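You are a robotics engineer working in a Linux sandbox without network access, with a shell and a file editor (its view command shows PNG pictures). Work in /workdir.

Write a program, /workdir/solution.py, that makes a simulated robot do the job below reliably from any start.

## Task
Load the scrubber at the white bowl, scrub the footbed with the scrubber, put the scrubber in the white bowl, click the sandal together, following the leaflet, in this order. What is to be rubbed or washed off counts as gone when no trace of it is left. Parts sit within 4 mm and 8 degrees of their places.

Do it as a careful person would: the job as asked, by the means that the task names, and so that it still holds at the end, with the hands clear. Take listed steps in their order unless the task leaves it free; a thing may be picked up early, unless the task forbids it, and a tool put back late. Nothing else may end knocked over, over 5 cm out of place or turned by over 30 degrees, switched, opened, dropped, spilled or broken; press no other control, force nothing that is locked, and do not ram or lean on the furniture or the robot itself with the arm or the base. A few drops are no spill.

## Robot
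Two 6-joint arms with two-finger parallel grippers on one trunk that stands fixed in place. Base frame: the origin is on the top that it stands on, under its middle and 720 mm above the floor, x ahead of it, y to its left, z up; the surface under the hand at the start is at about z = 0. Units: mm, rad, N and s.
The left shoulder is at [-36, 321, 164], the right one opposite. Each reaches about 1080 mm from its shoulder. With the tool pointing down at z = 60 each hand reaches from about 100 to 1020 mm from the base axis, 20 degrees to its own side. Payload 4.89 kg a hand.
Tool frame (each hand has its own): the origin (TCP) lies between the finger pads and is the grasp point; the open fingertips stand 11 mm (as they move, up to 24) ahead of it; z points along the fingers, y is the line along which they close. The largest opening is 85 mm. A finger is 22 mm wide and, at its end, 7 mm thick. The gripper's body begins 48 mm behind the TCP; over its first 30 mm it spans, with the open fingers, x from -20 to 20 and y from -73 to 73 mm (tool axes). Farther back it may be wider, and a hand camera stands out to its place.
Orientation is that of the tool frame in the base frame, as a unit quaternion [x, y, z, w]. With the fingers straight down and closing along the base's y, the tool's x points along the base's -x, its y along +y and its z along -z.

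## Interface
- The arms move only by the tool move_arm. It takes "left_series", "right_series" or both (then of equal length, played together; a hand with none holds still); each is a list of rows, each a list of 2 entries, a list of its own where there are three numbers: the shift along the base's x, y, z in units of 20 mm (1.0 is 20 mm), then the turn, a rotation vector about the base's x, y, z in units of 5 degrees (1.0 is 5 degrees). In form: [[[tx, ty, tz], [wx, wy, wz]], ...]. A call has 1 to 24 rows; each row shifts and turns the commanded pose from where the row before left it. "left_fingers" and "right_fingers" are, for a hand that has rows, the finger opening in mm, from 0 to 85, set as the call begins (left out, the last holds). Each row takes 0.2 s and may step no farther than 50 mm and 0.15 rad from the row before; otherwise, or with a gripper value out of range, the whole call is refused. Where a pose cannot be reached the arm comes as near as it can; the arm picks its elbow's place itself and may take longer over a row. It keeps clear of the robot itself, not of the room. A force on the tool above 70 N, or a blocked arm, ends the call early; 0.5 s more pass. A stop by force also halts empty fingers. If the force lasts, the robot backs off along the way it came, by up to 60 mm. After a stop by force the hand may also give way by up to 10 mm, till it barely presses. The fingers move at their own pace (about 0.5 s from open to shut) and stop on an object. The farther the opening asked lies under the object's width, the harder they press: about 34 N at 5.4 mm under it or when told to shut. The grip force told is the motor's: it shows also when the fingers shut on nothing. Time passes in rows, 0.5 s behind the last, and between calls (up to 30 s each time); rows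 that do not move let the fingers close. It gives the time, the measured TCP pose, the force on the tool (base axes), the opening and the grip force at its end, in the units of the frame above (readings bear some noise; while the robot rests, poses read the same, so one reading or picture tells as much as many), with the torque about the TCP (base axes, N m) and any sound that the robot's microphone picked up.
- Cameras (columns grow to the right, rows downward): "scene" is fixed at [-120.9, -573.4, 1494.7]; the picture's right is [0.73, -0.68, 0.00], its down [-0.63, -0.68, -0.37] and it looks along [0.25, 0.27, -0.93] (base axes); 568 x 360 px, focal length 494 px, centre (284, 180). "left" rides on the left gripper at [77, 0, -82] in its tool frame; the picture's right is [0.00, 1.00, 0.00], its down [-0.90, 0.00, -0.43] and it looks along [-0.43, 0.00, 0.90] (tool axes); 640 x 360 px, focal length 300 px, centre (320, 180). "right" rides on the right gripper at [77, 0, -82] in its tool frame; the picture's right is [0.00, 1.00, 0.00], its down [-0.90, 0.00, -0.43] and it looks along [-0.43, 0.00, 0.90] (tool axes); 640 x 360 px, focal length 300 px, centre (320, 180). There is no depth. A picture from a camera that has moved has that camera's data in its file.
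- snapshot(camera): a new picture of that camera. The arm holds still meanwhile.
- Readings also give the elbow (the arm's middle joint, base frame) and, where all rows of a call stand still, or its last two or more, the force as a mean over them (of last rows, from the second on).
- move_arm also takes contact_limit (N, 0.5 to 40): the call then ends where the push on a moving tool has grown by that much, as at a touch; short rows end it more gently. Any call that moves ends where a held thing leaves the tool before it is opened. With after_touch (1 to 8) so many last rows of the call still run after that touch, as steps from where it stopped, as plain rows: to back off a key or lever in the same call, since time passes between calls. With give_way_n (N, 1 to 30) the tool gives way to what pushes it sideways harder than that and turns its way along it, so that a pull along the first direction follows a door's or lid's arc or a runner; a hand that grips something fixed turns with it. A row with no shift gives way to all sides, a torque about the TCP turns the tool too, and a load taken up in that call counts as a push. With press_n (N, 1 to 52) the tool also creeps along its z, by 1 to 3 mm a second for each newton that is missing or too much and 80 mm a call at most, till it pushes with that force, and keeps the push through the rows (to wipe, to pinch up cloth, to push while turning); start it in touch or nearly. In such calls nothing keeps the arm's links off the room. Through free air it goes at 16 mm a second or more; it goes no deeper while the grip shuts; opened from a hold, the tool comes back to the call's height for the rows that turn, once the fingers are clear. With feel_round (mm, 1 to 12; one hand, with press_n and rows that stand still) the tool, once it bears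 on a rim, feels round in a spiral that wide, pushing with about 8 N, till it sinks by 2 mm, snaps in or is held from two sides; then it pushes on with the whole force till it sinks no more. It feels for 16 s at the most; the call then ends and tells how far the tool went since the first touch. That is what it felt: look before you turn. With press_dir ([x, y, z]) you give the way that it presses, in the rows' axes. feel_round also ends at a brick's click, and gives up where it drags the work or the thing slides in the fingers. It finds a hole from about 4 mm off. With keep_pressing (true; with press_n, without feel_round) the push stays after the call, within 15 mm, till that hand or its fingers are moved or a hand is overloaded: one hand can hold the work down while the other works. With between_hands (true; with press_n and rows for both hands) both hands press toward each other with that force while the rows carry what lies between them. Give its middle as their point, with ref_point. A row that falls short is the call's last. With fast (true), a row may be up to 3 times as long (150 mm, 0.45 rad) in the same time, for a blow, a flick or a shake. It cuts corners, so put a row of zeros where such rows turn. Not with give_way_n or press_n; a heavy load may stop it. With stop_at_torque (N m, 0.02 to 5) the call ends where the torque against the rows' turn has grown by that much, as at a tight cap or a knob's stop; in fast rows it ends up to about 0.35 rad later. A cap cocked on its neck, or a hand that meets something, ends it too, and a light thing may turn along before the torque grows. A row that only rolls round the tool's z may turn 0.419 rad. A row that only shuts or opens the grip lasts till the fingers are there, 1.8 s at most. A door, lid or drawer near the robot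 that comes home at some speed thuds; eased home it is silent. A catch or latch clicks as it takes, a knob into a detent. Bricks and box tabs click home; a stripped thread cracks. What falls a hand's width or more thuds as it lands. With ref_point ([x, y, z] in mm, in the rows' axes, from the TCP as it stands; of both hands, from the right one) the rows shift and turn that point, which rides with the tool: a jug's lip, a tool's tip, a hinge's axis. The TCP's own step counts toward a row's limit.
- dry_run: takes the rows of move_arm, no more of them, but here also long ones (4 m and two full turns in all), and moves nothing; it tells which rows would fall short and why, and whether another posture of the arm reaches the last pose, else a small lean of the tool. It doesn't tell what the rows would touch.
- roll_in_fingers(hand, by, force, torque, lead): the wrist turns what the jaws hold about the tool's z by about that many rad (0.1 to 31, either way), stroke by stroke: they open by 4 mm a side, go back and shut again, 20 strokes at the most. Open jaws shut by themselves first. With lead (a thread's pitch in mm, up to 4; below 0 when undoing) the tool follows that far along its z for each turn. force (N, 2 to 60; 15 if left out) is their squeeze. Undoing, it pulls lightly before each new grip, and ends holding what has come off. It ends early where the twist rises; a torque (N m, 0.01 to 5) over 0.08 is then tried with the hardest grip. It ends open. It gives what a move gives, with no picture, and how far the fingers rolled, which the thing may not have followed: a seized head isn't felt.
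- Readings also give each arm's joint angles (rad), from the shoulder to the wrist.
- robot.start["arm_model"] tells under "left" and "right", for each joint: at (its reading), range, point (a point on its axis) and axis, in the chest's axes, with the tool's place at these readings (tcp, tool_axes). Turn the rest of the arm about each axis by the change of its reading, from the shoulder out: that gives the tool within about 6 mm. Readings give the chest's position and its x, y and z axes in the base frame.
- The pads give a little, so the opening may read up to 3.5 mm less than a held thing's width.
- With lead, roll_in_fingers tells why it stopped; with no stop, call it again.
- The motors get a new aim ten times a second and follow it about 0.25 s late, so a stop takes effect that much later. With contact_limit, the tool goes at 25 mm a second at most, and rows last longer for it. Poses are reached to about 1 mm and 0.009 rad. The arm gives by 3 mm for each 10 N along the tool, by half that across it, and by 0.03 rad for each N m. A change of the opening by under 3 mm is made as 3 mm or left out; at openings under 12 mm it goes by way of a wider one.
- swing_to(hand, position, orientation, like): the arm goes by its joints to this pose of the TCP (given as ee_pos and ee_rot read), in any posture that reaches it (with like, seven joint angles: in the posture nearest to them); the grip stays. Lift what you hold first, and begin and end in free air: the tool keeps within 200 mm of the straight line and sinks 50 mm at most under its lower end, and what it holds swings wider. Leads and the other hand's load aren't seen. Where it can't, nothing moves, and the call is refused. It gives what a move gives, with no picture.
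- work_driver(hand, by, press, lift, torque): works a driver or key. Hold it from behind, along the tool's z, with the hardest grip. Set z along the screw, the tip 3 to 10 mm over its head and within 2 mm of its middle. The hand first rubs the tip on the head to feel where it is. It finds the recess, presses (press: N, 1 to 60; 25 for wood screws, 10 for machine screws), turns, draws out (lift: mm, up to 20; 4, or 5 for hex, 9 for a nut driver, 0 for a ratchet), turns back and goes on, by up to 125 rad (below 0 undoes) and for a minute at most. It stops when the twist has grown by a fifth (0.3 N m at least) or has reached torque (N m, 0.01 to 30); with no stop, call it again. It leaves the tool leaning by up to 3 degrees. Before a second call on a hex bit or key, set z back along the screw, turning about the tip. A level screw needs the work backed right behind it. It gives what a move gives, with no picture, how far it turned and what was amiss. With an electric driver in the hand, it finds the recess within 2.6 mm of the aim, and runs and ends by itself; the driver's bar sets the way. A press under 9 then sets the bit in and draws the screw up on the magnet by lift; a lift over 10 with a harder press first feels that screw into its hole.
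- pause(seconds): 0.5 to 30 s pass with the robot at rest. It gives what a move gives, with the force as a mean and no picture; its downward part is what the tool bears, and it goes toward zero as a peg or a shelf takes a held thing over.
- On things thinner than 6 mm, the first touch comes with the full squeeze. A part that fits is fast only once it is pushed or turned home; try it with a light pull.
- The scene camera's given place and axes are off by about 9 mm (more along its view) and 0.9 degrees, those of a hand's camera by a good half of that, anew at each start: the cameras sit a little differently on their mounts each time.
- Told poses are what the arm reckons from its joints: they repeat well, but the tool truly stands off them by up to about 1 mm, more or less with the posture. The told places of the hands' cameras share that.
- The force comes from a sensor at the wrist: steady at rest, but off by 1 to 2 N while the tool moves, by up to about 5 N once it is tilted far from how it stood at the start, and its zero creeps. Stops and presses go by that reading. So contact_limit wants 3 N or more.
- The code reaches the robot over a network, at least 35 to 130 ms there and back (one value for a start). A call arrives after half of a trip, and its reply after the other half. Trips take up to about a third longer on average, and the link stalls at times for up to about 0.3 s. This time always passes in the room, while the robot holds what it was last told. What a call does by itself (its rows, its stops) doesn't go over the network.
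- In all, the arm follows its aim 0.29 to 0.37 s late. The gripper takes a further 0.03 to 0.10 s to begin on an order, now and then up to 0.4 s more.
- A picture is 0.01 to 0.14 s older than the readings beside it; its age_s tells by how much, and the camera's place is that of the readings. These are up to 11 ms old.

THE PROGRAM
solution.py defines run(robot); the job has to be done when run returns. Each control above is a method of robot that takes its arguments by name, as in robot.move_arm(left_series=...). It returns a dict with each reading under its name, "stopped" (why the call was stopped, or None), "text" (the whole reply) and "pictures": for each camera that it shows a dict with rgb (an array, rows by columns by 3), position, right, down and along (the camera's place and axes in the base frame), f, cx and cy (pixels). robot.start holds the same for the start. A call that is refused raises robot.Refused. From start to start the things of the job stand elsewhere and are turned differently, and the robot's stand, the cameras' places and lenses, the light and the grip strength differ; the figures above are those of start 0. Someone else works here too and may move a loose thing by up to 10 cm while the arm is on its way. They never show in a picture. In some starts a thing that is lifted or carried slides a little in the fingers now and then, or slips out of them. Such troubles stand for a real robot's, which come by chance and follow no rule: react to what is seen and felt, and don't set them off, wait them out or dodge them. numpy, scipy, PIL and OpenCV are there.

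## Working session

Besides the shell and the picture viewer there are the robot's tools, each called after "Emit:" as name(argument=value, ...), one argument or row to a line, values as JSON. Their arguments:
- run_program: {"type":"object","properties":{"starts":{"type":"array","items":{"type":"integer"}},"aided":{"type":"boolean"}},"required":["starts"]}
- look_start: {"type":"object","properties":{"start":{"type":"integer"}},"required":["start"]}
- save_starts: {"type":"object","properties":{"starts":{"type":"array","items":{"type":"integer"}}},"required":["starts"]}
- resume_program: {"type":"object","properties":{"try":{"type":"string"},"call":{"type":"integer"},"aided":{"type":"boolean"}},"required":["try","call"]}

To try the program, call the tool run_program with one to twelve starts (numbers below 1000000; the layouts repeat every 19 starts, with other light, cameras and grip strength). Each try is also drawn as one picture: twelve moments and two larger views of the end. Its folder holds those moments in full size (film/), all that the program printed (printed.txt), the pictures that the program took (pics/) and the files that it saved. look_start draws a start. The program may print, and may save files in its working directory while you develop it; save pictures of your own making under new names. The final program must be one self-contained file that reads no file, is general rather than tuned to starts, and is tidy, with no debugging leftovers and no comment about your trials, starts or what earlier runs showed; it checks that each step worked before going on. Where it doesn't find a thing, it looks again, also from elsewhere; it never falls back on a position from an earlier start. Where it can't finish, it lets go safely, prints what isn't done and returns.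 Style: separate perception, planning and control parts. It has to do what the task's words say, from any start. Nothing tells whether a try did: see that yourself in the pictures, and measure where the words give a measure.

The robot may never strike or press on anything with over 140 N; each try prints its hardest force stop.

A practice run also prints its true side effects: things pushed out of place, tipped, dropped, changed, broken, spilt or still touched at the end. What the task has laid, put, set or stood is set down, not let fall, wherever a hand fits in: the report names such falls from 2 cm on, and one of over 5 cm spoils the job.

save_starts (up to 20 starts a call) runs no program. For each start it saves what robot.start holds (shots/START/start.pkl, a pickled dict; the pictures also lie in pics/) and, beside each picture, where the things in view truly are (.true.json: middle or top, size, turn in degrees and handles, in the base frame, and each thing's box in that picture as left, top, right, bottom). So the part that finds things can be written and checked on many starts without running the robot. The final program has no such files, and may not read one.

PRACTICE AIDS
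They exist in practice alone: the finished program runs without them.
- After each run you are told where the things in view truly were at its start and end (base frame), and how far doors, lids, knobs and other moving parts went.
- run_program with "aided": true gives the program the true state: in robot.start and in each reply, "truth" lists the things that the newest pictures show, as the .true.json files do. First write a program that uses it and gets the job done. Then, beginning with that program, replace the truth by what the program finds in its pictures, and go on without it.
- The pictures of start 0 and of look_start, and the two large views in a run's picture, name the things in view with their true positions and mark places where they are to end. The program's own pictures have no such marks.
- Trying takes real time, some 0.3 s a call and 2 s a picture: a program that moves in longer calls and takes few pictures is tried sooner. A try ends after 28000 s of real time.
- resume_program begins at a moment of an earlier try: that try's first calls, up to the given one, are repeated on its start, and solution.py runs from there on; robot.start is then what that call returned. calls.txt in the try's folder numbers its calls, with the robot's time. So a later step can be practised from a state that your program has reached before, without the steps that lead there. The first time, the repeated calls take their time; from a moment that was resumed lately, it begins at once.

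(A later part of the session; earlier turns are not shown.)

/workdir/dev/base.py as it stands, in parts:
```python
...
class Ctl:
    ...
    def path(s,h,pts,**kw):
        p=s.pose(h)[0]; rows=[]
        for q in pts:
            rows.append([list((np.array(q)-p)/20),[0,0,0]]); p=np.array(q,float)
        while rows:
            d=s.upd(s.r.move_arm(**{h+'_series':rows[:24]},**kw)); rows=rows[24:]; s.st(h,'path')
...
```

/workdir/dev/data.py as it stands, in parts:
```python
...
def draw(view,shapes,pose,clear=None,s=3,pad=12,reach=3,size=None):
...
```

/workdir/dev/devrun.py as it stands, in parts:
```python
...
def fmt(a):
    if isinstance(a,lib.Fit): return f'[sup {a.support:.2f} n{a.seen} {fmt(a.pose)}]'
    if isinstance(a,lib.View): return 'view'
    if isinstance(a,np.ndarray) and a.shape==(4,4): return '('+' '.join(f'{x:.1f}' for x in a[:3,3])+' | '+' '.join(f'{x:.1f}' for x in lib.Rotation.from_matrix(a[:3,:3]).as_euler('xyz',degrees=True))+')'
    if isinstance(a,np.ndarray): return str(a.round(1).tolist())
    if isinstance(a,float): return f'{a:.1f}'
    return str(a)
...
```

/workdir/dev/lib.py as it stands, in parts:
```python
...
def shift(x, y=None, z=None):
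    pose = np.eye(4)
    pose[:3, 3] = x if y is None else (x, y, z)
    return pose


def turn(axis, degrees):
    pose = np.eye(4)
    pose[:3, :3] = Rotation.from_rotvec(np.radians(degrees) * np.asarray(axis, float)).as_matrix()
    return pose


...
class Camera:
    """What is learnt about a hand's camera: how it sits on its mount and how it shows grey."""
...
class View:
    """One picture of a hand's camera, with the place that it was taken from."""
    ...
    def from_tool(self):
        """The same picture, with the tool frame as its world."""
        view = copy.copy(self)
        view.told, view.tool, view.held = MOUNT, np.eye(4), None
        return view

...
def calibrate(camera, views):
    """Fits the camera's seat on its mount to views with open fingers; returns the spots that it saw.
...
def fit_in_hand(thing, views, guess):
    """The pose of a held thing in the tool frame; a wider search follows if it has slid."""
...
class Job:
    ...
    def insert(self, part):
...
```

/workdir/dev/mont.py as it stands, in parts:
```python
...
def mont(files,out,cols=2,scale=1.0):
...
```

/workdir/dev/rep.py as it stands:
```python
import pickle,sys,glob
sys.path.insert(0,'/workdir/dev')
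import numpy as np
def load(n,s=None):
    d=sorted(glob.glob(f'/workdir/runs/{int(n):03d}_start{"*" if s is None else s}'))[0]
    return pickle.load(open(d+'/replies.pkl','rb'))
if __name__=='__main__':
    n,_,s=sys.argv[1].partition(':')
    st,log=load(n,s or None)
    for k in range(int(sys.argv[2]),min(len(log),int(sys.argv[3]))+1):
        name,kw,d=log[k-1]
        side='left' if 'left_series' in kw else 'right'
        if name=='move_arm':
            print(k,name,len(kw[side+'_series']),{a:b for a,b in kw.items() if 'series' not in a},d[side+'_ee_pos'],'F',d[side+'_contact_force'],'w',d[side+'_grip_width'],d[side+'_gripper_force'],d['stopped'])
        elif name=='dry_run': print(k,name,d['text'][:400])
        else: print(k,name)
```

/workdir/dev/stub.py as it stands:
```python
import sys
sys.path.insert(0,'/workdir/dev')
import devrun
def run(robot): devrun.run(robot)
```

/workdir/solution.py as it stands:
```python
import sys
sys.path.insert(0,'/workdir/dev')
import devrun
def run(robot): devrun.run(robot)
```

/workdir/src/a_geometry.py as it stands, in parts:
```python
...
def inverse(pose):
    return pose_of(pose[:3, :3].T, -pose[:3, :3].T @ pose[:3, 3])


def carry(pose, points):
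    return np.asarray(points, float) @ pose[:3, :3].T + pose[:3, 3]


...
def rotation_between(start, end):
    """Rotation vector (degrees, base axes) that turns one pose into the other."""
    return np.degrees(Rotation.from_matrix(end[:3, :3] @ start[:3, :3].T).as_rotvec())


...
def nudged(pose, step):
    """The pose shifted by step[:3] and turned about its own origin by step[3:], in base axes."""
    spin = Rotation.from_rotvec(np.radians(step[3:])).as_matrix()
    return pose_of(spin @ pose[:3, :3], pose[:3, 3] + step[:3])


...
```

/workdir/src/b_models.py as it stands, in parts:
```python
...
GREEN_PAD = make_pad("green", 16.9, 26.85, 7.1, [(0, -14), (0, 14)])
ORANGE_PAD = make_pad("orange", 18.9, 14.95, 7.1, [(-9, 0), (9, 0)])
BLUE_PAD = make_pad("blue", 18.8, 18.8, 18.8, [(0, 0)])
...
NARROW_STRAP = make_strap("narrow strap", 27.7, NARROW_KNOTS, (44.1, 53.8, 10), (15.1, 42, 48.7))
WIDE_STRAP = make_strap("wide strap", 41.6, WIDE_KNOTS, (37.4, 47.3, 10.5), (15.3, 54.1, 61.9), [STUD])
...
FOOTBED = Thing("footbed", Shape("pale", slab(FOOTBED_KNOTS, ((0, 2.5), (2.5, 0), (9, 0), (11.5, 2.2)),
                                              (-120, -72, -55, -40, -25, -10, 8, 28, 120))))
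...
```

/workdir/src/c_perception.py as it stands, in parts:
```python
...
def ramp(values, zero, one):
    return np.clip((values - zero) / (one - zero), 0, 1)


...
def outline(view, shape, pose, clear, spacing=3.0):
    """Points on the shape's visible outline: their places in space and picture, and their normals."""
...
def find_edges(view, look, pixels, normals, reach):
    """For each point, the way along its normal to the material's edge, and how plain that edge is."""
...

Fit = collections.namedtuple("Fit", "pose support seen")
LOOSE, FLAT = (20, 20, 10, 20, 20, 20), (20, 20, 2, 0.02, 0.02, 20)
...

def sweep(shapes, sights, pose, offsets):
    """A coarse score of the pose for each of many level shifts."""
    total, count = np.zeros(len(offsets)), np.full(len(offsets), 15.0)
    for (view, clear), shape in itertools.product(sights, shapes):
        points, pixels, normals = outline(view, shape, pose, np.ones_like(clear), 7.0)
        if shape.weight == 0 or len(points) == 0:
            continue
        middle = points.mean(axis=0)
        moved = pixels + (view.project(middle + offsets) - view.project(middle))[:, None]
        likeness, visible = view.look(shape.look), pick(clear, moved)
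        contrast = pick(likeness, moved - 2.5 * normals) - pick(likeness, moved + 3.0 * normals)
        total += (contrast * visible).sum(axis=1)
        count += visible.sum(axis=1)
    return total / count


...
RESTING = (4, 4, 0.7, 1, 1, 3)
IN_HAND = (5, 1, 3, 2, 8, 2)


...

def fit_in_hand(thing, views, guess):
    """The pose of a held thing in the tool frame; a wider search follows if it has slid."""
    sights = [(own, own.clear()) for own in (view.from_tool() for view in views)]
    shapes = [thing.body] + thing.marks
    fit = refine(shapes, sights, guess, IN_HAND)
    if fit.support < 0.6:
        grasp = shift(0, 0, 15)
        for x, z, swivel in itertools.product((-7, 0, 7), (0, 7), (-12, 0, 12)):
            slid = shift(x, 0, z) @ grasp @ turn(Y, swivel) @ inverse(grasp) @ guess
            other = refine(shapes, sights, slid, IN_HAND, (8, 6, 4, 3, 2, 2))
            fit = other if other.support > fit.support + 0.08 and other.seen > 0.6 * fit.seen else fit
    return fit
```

```bash
cd /workdir; cp dev/stub.py solution.py; python3 - <<'E'
import sys; sys.path.insert(0,'dev')
import rep
for s in (3,4):
    st,log=rep.load(16,s)
    n=0
    for k,(name,kw,d) in enumerate(log):
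        if name=='snapshot':
            for t in d.get('truth',[]):
                if t['name']=='footbed' and t['centre'][2]>30 and n<4: print(s,k+1,{a:b for a,b in t.items() if a in('centre','tilt','yaw','foot_top_z')}, log[k-1][2]['left_ee_pos'],log[k-1][2]['left_ee_rot']); n+=1
E
grep -v "force on the tool changed\|follow sole\|find" runs/016_start4/log.txt | grep "felt\|pressed\|footbed\|sole (" | head -22 | cut -c1-160
```

```text
3 173 {'centre': [266.0, -355.0, 65.0], 'yaw': -90.0, 'tilt': 0, 'foot_top_z': [59.0, 71.0]} [265.9, -321.6, 83.3] [0.707, 0.707, 0.002, 0.008]
3 176 {'centre': [258.0, -12.0, 92.0], 'yaw': -41.0, 'tilt': 9, 'foot_top_z': [66.0, 117.0]} [235.1, 7.6, 114.8] [0.347, 0.935, 0.027, -0.071]
3 179 {'centre': [187.0, -95.0, 92.0], 'yaw': -41.0, 'tilt': 11, 'foot_top_z': [65.0, 119.0]} [163.8, -75.9, 115.3] [0.346, 0.934, 0.036, -0.078]
3 182 {'centre': [221.0, -54.0, 50.0], 'yaw': -41.0, 'tilt': 9, 'foot_top_z': [24.0, 75.0]} [198.0, -33.9, 72.8] [0.348, 0.934, 0.022, -0.072]
4 152 {'centre': [232.0, -344.0, 65.0], 'yaw': -98.0, 'tilt': 0, 'foot_top_z': [60.0, 71.0]} [236.6, -311.2, 83.3] [0.758, 0.652, 0.002, 0.006]
4 155 {'centre': [169.0, -26.0, 92.0], 'yaw': 78.0, 'tilt': 9, 'foot_top_z': [67.0, 118.0]} [162.4, -55.8, 115.5] [-0.628, 0.774, -0.055, -0.053]
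4 158 {'centre': [276.0, -50.0, 92.0], 'yaw': 78.0, 'tilt': 9, 'foot_top_z': [66.0, 118.0]} [269.8, -79.5, 115.2] [-0.628, 0.774, -0.055, -0.053]
4 161 {'centre': [222.0, -38.0, 48.0], 'yaw': 78.0, 'tilt': 10, 'foot_top_z': [20.0, 76.0]} [215.4, -67.1, 71.5] [-0.627, 0.774, -0.066, -0.06]
 66/17  sole (222.0 -37.3 -0.1 | -0.0 0.0 78.8) (222.5 -37.2 -0.3 | 0.0 -0.0 78.8)
 71/18  felt [0.2, 0.8, 6.3] [-0.1, -0.5, -0.4] False
 72/18  pressed [-0.1, 0.9, 0.3] [-1.2, -1.2, 6.4] False
 96/23  sole (222.5 -37.0 -0.3 | 0.0 -0.0 78.8) (222.8 -36.9 -0.6 | 0.0 -0.0 78.8)
101/24  felt [0.5, -0.1, 1.0] [0.1, -0.5, 1.5] False
102/24  pressed [0.5, 0.1, 0.8] [-1.3, -1.8, 9.4] False
126/29  sole (222.8 -36.9 -0.4 | 0.0 -0.0 78.8) (222.7 -36.8 -0.3 | 0.0 -0.0 78.8)
131/30  felt [-0.6, 0.5, 1.0] [0.2, -0.8, 0.3] False
132/30  pressed [-0.3, 0.7, 0.5] [-1.3, -1.5, 6.8] False
145/32  follow footbed True [sup 0.94 n261 (231.9 -344.5 15.6 | 0.6 -0.2 -98.3)] moved 1.6 0.3
148/32  grip footbed 49.6 10.7 [-0.6, 0.4, 2.5]
152/33  in hand footbed [sup 0.73 n162 (-34.7 0.2 23.0 | -179.0 8.8 179.3)] (-33.8 0.0 23.2 | 180.0 -0.1 179.8)
155/34  in hand footbed [sup 0.45 n160 (-35.2 0.3 23.5 | -179.0 8.5 179.0)] (-34.7 0.2 23.0 | -179.0 8.8 179.3)
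158/35  in hand footbed [sup 0.64 n159 (-34.9 0.3 22.3 | -178.7 10.4 179.5)] (-35.2 0.3 23.5 | -179.0 8.5 179.0)
158/35  sole (222.7 -36.7 -0.4 | 0.0 -0.0 78.8) (222.5 -36.7 -0.8 | 0.0 -0.0 78.9)
161/36  in hand footbed [sup 0.77 n161 (-33.8 0.3 20.4 | -176.4 10.7 179.1)] (-34.9 0.3 22.3 | -178.7 10.4 179.5)
163/36  felt [0.3, -0.7, 5.5] [0.0, -0.5, 0.7] False
164/36  pressed [0.7, -1.0, -1.5] [-2.9, -1.0, 24.5] False
172/37  follow footbed True [sup 0.91 n221 (222.1 -38.3 25.2 | 0.2 2.0 77.9)] moved 4.3 2.3
177/38  follow footbed True [sup 0.94 n214 (222.4 -37.3 26.4 | 0.4 2.0 78.0)] moved 1.6 0.2
180/38  grip footbed 49.2 11.2 [-1.0, 1.1, 3.3]
184/39  in hand footbed [sup 0.74 n159 (32.8 -0.1 34.6 | 179.4 -4.0 0.1)] (33.7 -0.0 23.6 | -180.0 0.1 0.1)
```

```bash
cd /workdir; cat >> dev/rep.py <<'E'
def views(n,s=None):
    """all views of a recorded run, with calibrated cameras"""
    import lib
    st,log=load(n,s); cams={h:lib.Camera() for h in('left','right')}; W=[]; op={h:st[h+'_grip_width'] for h in cams}
    for k,(name,kw,d) in enumerate(log):
        if name=='snapshot':
            h=kw['camera']; v=lib.View(cams[h],d['pictures'][h],op[h]); v.hand=h; v.call=k+1; v.truth={t['name']:t for t in d.get('truth',[]) or []}; W.append(v)
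        elif 'left_grip_width' in d: op={h:d[h+'_grip_width'] for h in cams}
    import os
    f=f'/workdir/dev/cal_{n}_{s}.pkl'
    if not os.path.exists(f):
        for h in cams: lib.calibrate(cams[h],[w for w in W if w.hand==h][:7])
        pickle.dump({h:(c.correction,c.grey) for h,c in cams.items()},open(f,'wb'))
    for h,c in pickle.load(open(f,'rb')).items(): cams[h].correction,cams[h].grey=c
    return W
E
python3 - <<'E'
import sys; sys.path.insert(0,'dev')
import rep; from data import *; from devrun import fmt
W=rep.views(16,3); v=W[36].from_tool()
g=shift(-33.9,0,23.5)@turn(Y,180)
f=fit_in_hand(FOOTBED,[W[36]],g); print(fmt(f))
mont([draw(v,[FOOTBED.body],p,s=2,pad=20) for p in (g,f.pose)],'v/a.png',2)
E
```

```text
[sup 0.80 n149 (-33.6 -0.5 24.2 | 179.7 8.5 -179.6)]
```

View /workdir/v/a.png

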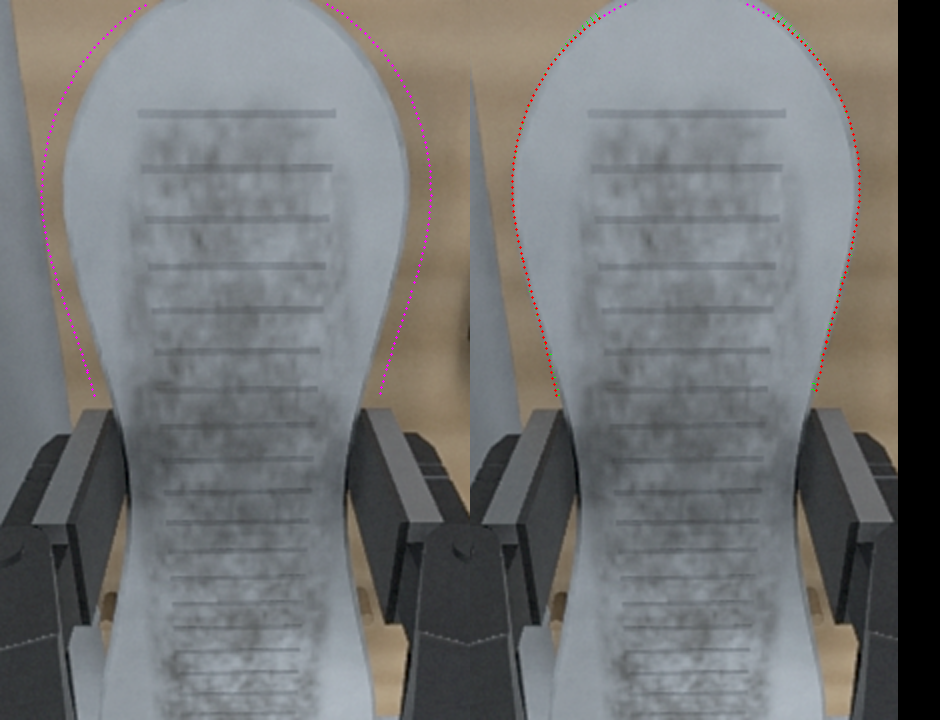

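```bash
cd /workdir; cat > dev/ed.py <<'E'
def sub(p,a,b):
    p={'G':'src/a_geometry.py','M':'src/b_models.py','P':'src/c_perception.py','L':'src/d_planning.py','C':'src/e_control.py','J':'src/f_job.py'}.get(p,p)
    s=open(p).read(); assert s.count(a)==1,(p,a,s.count(a)); open(p,'w').write(s.replace(a,b))
def between(p,a,b,new):
    """replaces from the start of a up to (not including) b"""
    p={'G':'src/a_geometry.py','M':'src/b_models.py','P':'src/c_perception.py','L':'src/d_planning.py','C':'src/e_control.py','J':'src/f_job.py'}.get(p,p)
    s=open(p).read(); assert s.count(a)==1,(p,a,s.count(a)); i=s.index(a); j=s.index(b,i+1) if b else len(s); open(p,'w').write(s[:i]+new+s[j:])
E
python3 - <<'E'
import sys; sys.path.insert(0,'dev')
from ed import *
between('P','Fit = collections.namedtuple','def sweep(','''Fit = collections.namedtuple("Fit", "pose support seen squash", defaults=[0.0])
LOOSE, FLAT = (20, 20, 10, 20, 20, 20), (20, 20, 2, 0.02, 0.02, 20)


def refine(shapes, sights, start, leeway=LOOSE, reaches=(6, 4, 3, 2, 2, 2), squash=None):
    """Moves a pose till the shapes' outlines lie on the edges in the (view, clear mask) sights.

    The leeway says how far the pose may be from the start, in shifts and turns along the world's
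    axes. Where a squash is given (the share by which jaws narrow the thing along the world's y),
    it is fitted too. The support of the result is the share of the outline with an edge under it.
    """
    pose, stiffness = start, 1 / np.r_[leeway, 1e-6 if squash is None else 0.05] ** 2
    centre = shapes[0].corners.mean(axis=0)
    start_pivot = start @ shift(centre)
    squash = start_squash = squash or 0.0
    support = seen = 0
    for reach in reaches:
        pivot = pose @ shift(centre)
        rows, misses, weights, tally = [], [], [], collections.defaultdict(list)
        for (view, clear), shape in itertools.product(sights, shapes):
            points, pixels, normals = outline(view, shape, np.diag((1, 1 - squash, 1, 1)) @ pose, clear)
            if shape.weight == 0 or len(points) == 0:
                continue
            offsets, plainness = find_edges(view, shape.look, pixels, normals, reach)
            depth = carry(inverse(view.pose), points)[:, 2:]
            pull = np.c_[normals * view.focal, -(normals * (pixels - view.centre)).sum(axis=1)] / depth
            pull = pull @ view.pose[:3, :3].T
            rows.append(np.c_[pull, np.radians(np.cross(points - pivot[:3, 3], pull)), -pull[:, 1] * points[:, 1]])
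            misses.append(offsets)
            weights.append(plainness * shape.weight)
            tally[shape].append(plainness * ramp(np.abs(offsets), 1.8, 0.8))
        if not rows:
            return Fit(pose, 0.0, 0, squash)
        rows, misses, weights = np.vstack(rows), np.concatenate(misses), np.concatenate(weights)
        drift = np.r_[pivot[:3, 3] - start_pivot[:3, 3], rotation_between(start_pivot, pivot), squash - start_squash]
        step = np.zeros(7)
        for _ in range(4):
            trust = weights / (1 + ((misses - rows @ step) / (0.3 * reach)) ** 2)
            step = np.linalg.solve(rows.T * trust @ rows + np.diag(stiffness),
                                   rows.T * trust @ misses - stiffness * drift)
        pose, squash = nudged(pivot, step[:6]) @ shift(-centre), squash + step[6]
        hits = [np.concatenate(parts) for parts in tally.values()]
        support = np.average([part.mean() for part in hits], weights=[len(part) ** 0.5 for part in hits])
        seen = sum(len(part) for part in hits)
    return Fit(pose, support, seen, squash)


''')
between('P','def fit_in_hand(',None,'''def fit_in_hand(thing, views, guess):
    """The pose of a held thing in the tool frame; a wider search follows if it has slid."""
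    sights = [(own, own.clear()) for own in (view.from_tool() for view in views)]
    shapes, squash = [thing.body] + thing.marks, SQUASH.get(thing, 0.0)
    fit = refine(shapes, sights, guess, IN_HAND, squash=squash)
    if fit.support < 0.6:
        grasp = shift(0, 0, 15)
        for x, z, swivel in itertools.product((-7, 0, 7), (0, 7), (-12, 0, 12)):
            slid = shift(x, 0, z) @ grasp @ turn(Y, swivel) @ inverse(grasp) @ guess
            other = refine(shapes, sights, slid, IN_HAND, (8, 6, 4, 3, 2, 2), squash)
            fit = other if other.support > fit.support + 0.08 and other.seen > 0.6 * fit.seen else fit
    return fit
''')
sub('P','IN_HAND = (5, 1, 3, 2, 8, 2)\n','IN_HAND = (1.5, 1, 3, 1, 1, 1)\nSQUASH = {FOOTBED: 0.11, NARROW_STRAP: 0.11, WIDE_STRAP: 0.11}\n')
sub('dev/devrun.py',"n{a.seen} {fmt(a.pose)}]'","n{a.seen} {fmt(a.pose)}'+(f' sq{a.squash:.2f}]' if abs(a.squash)>.002 else ']')")
E
./build.sh; python3 - <<'E'
import sys; sys.path.insert(0,'dev')
import rep; from data import *; from devrun import fmt
for s,ks in((3,(36,37,38,39)),(4,(33,34,35,36))):
  W=rep.views(16,s)
  g=shift(-33.9,0,23.5)@turn(Y,180)
  for k in ks: print(fmt(fit_in_hand(FOOTBED,[W[k]],g)))
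W=rep.views(16,3)
for k in (15,16,17,18): print(fmt(fit_in_hand(GREEN_PAD,[W[k]],shift(0.3,0,25.6)@turn(Z,-90)@turn(X,180))))
for k in (24,25,26,27): print(fmt(fit_in_hand(ORANGE_PAD,[W[k]],shift(0.1,0,25.1)@turn(Z,-90)@turn(X,180))))
for k in (30,31,32,33): print(fmt(fit_in_hand(BLUE_PAD,[W[k]],shift(-0.2,0,25.4)@turn(Z,-90)@turn(X,180))))
E
```

```text
[sup 0.91 n161 (-34.1 -0.3 24.1 | 179.9 -0.6 -179.8) sq0.11]
[sup 0.59 n165 (-34.5 -0.1 23.3 | -179.9 0.5 179.7) sq0.12]
[sup 0.57 n167 (-34.2 0.3 23.5 | -179.5 -0.6 -180.0) sq0.13]
[sup 0.98 n161 (-34.1 -0.2 22.8 | -180.0 -0.2 -179.9) sq0.12]
[sup 0.99 n194 (-33.7 -0.6 23.1 | -179.3 -1.9 -179.8) sq0.14]
[sup 0.52 n183 (-34.1 0.1 23.3 | 179.8 -0.1 179.5) sq0.11]
[sup 0.69 n184 (-34.7 -0.3 23.3 | 178.9 0.4 -179.8) sq0.12]
[sup 0.98 n185 (-34.0 0.1 22.4 | -179.6 0.0 179.6) sq0.12]
[sup 0.97 n100 (0.6 -0.1 25.9 | 180.0 0.3 -90.0) sq0.03]
[sup 0.99 n100 (0.5 -0.1 26.2 | -179.8 0.6 -90.1) sq0.02]
[sup 1.00 n100 (0.5 -0.0 26.3 | -179.9 0.4 -90.0) sq0.03]
[sup 0.83 n102 (0.8 -0.0 30.2 | -179.5 -0.0 -90.1) sq0.03]
[sup 0.88 n91 (0.1 -0.0 25.7 | -179.7 0.1 -90.2) sq0.02]
[sup 0.97 n91 (0.2 -0.1 25.8 | 179.9 0.2 -90.1) sq0.01]
[sup 0.78 n90 (0.0 0.0 25.7 | -179.8 0.0 -90.3) sq0.02]
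[sup 0.78 n91 (0.5 -0.0 25.1 | -179.7 0.1 -90.2) sq0.03]
[sup 0.99 n84 (-0.4 -0.0 26.6 | 179.9 -0.1 -90.0) sq0.02]
[sup 0.99 n85 (-0.5 -0.0 26.6 | 179.9 -0.2 -90.0) sq0.02]
[sup 0.91 n85 (-0.6 -0.0 26.8 | 179.9 -0.1 -90.0) sq0.01]
[sup 0.87 n85 (0.0 -0.0 25.8 | -179.9 -0.0 -89.9) sq0.03]
```

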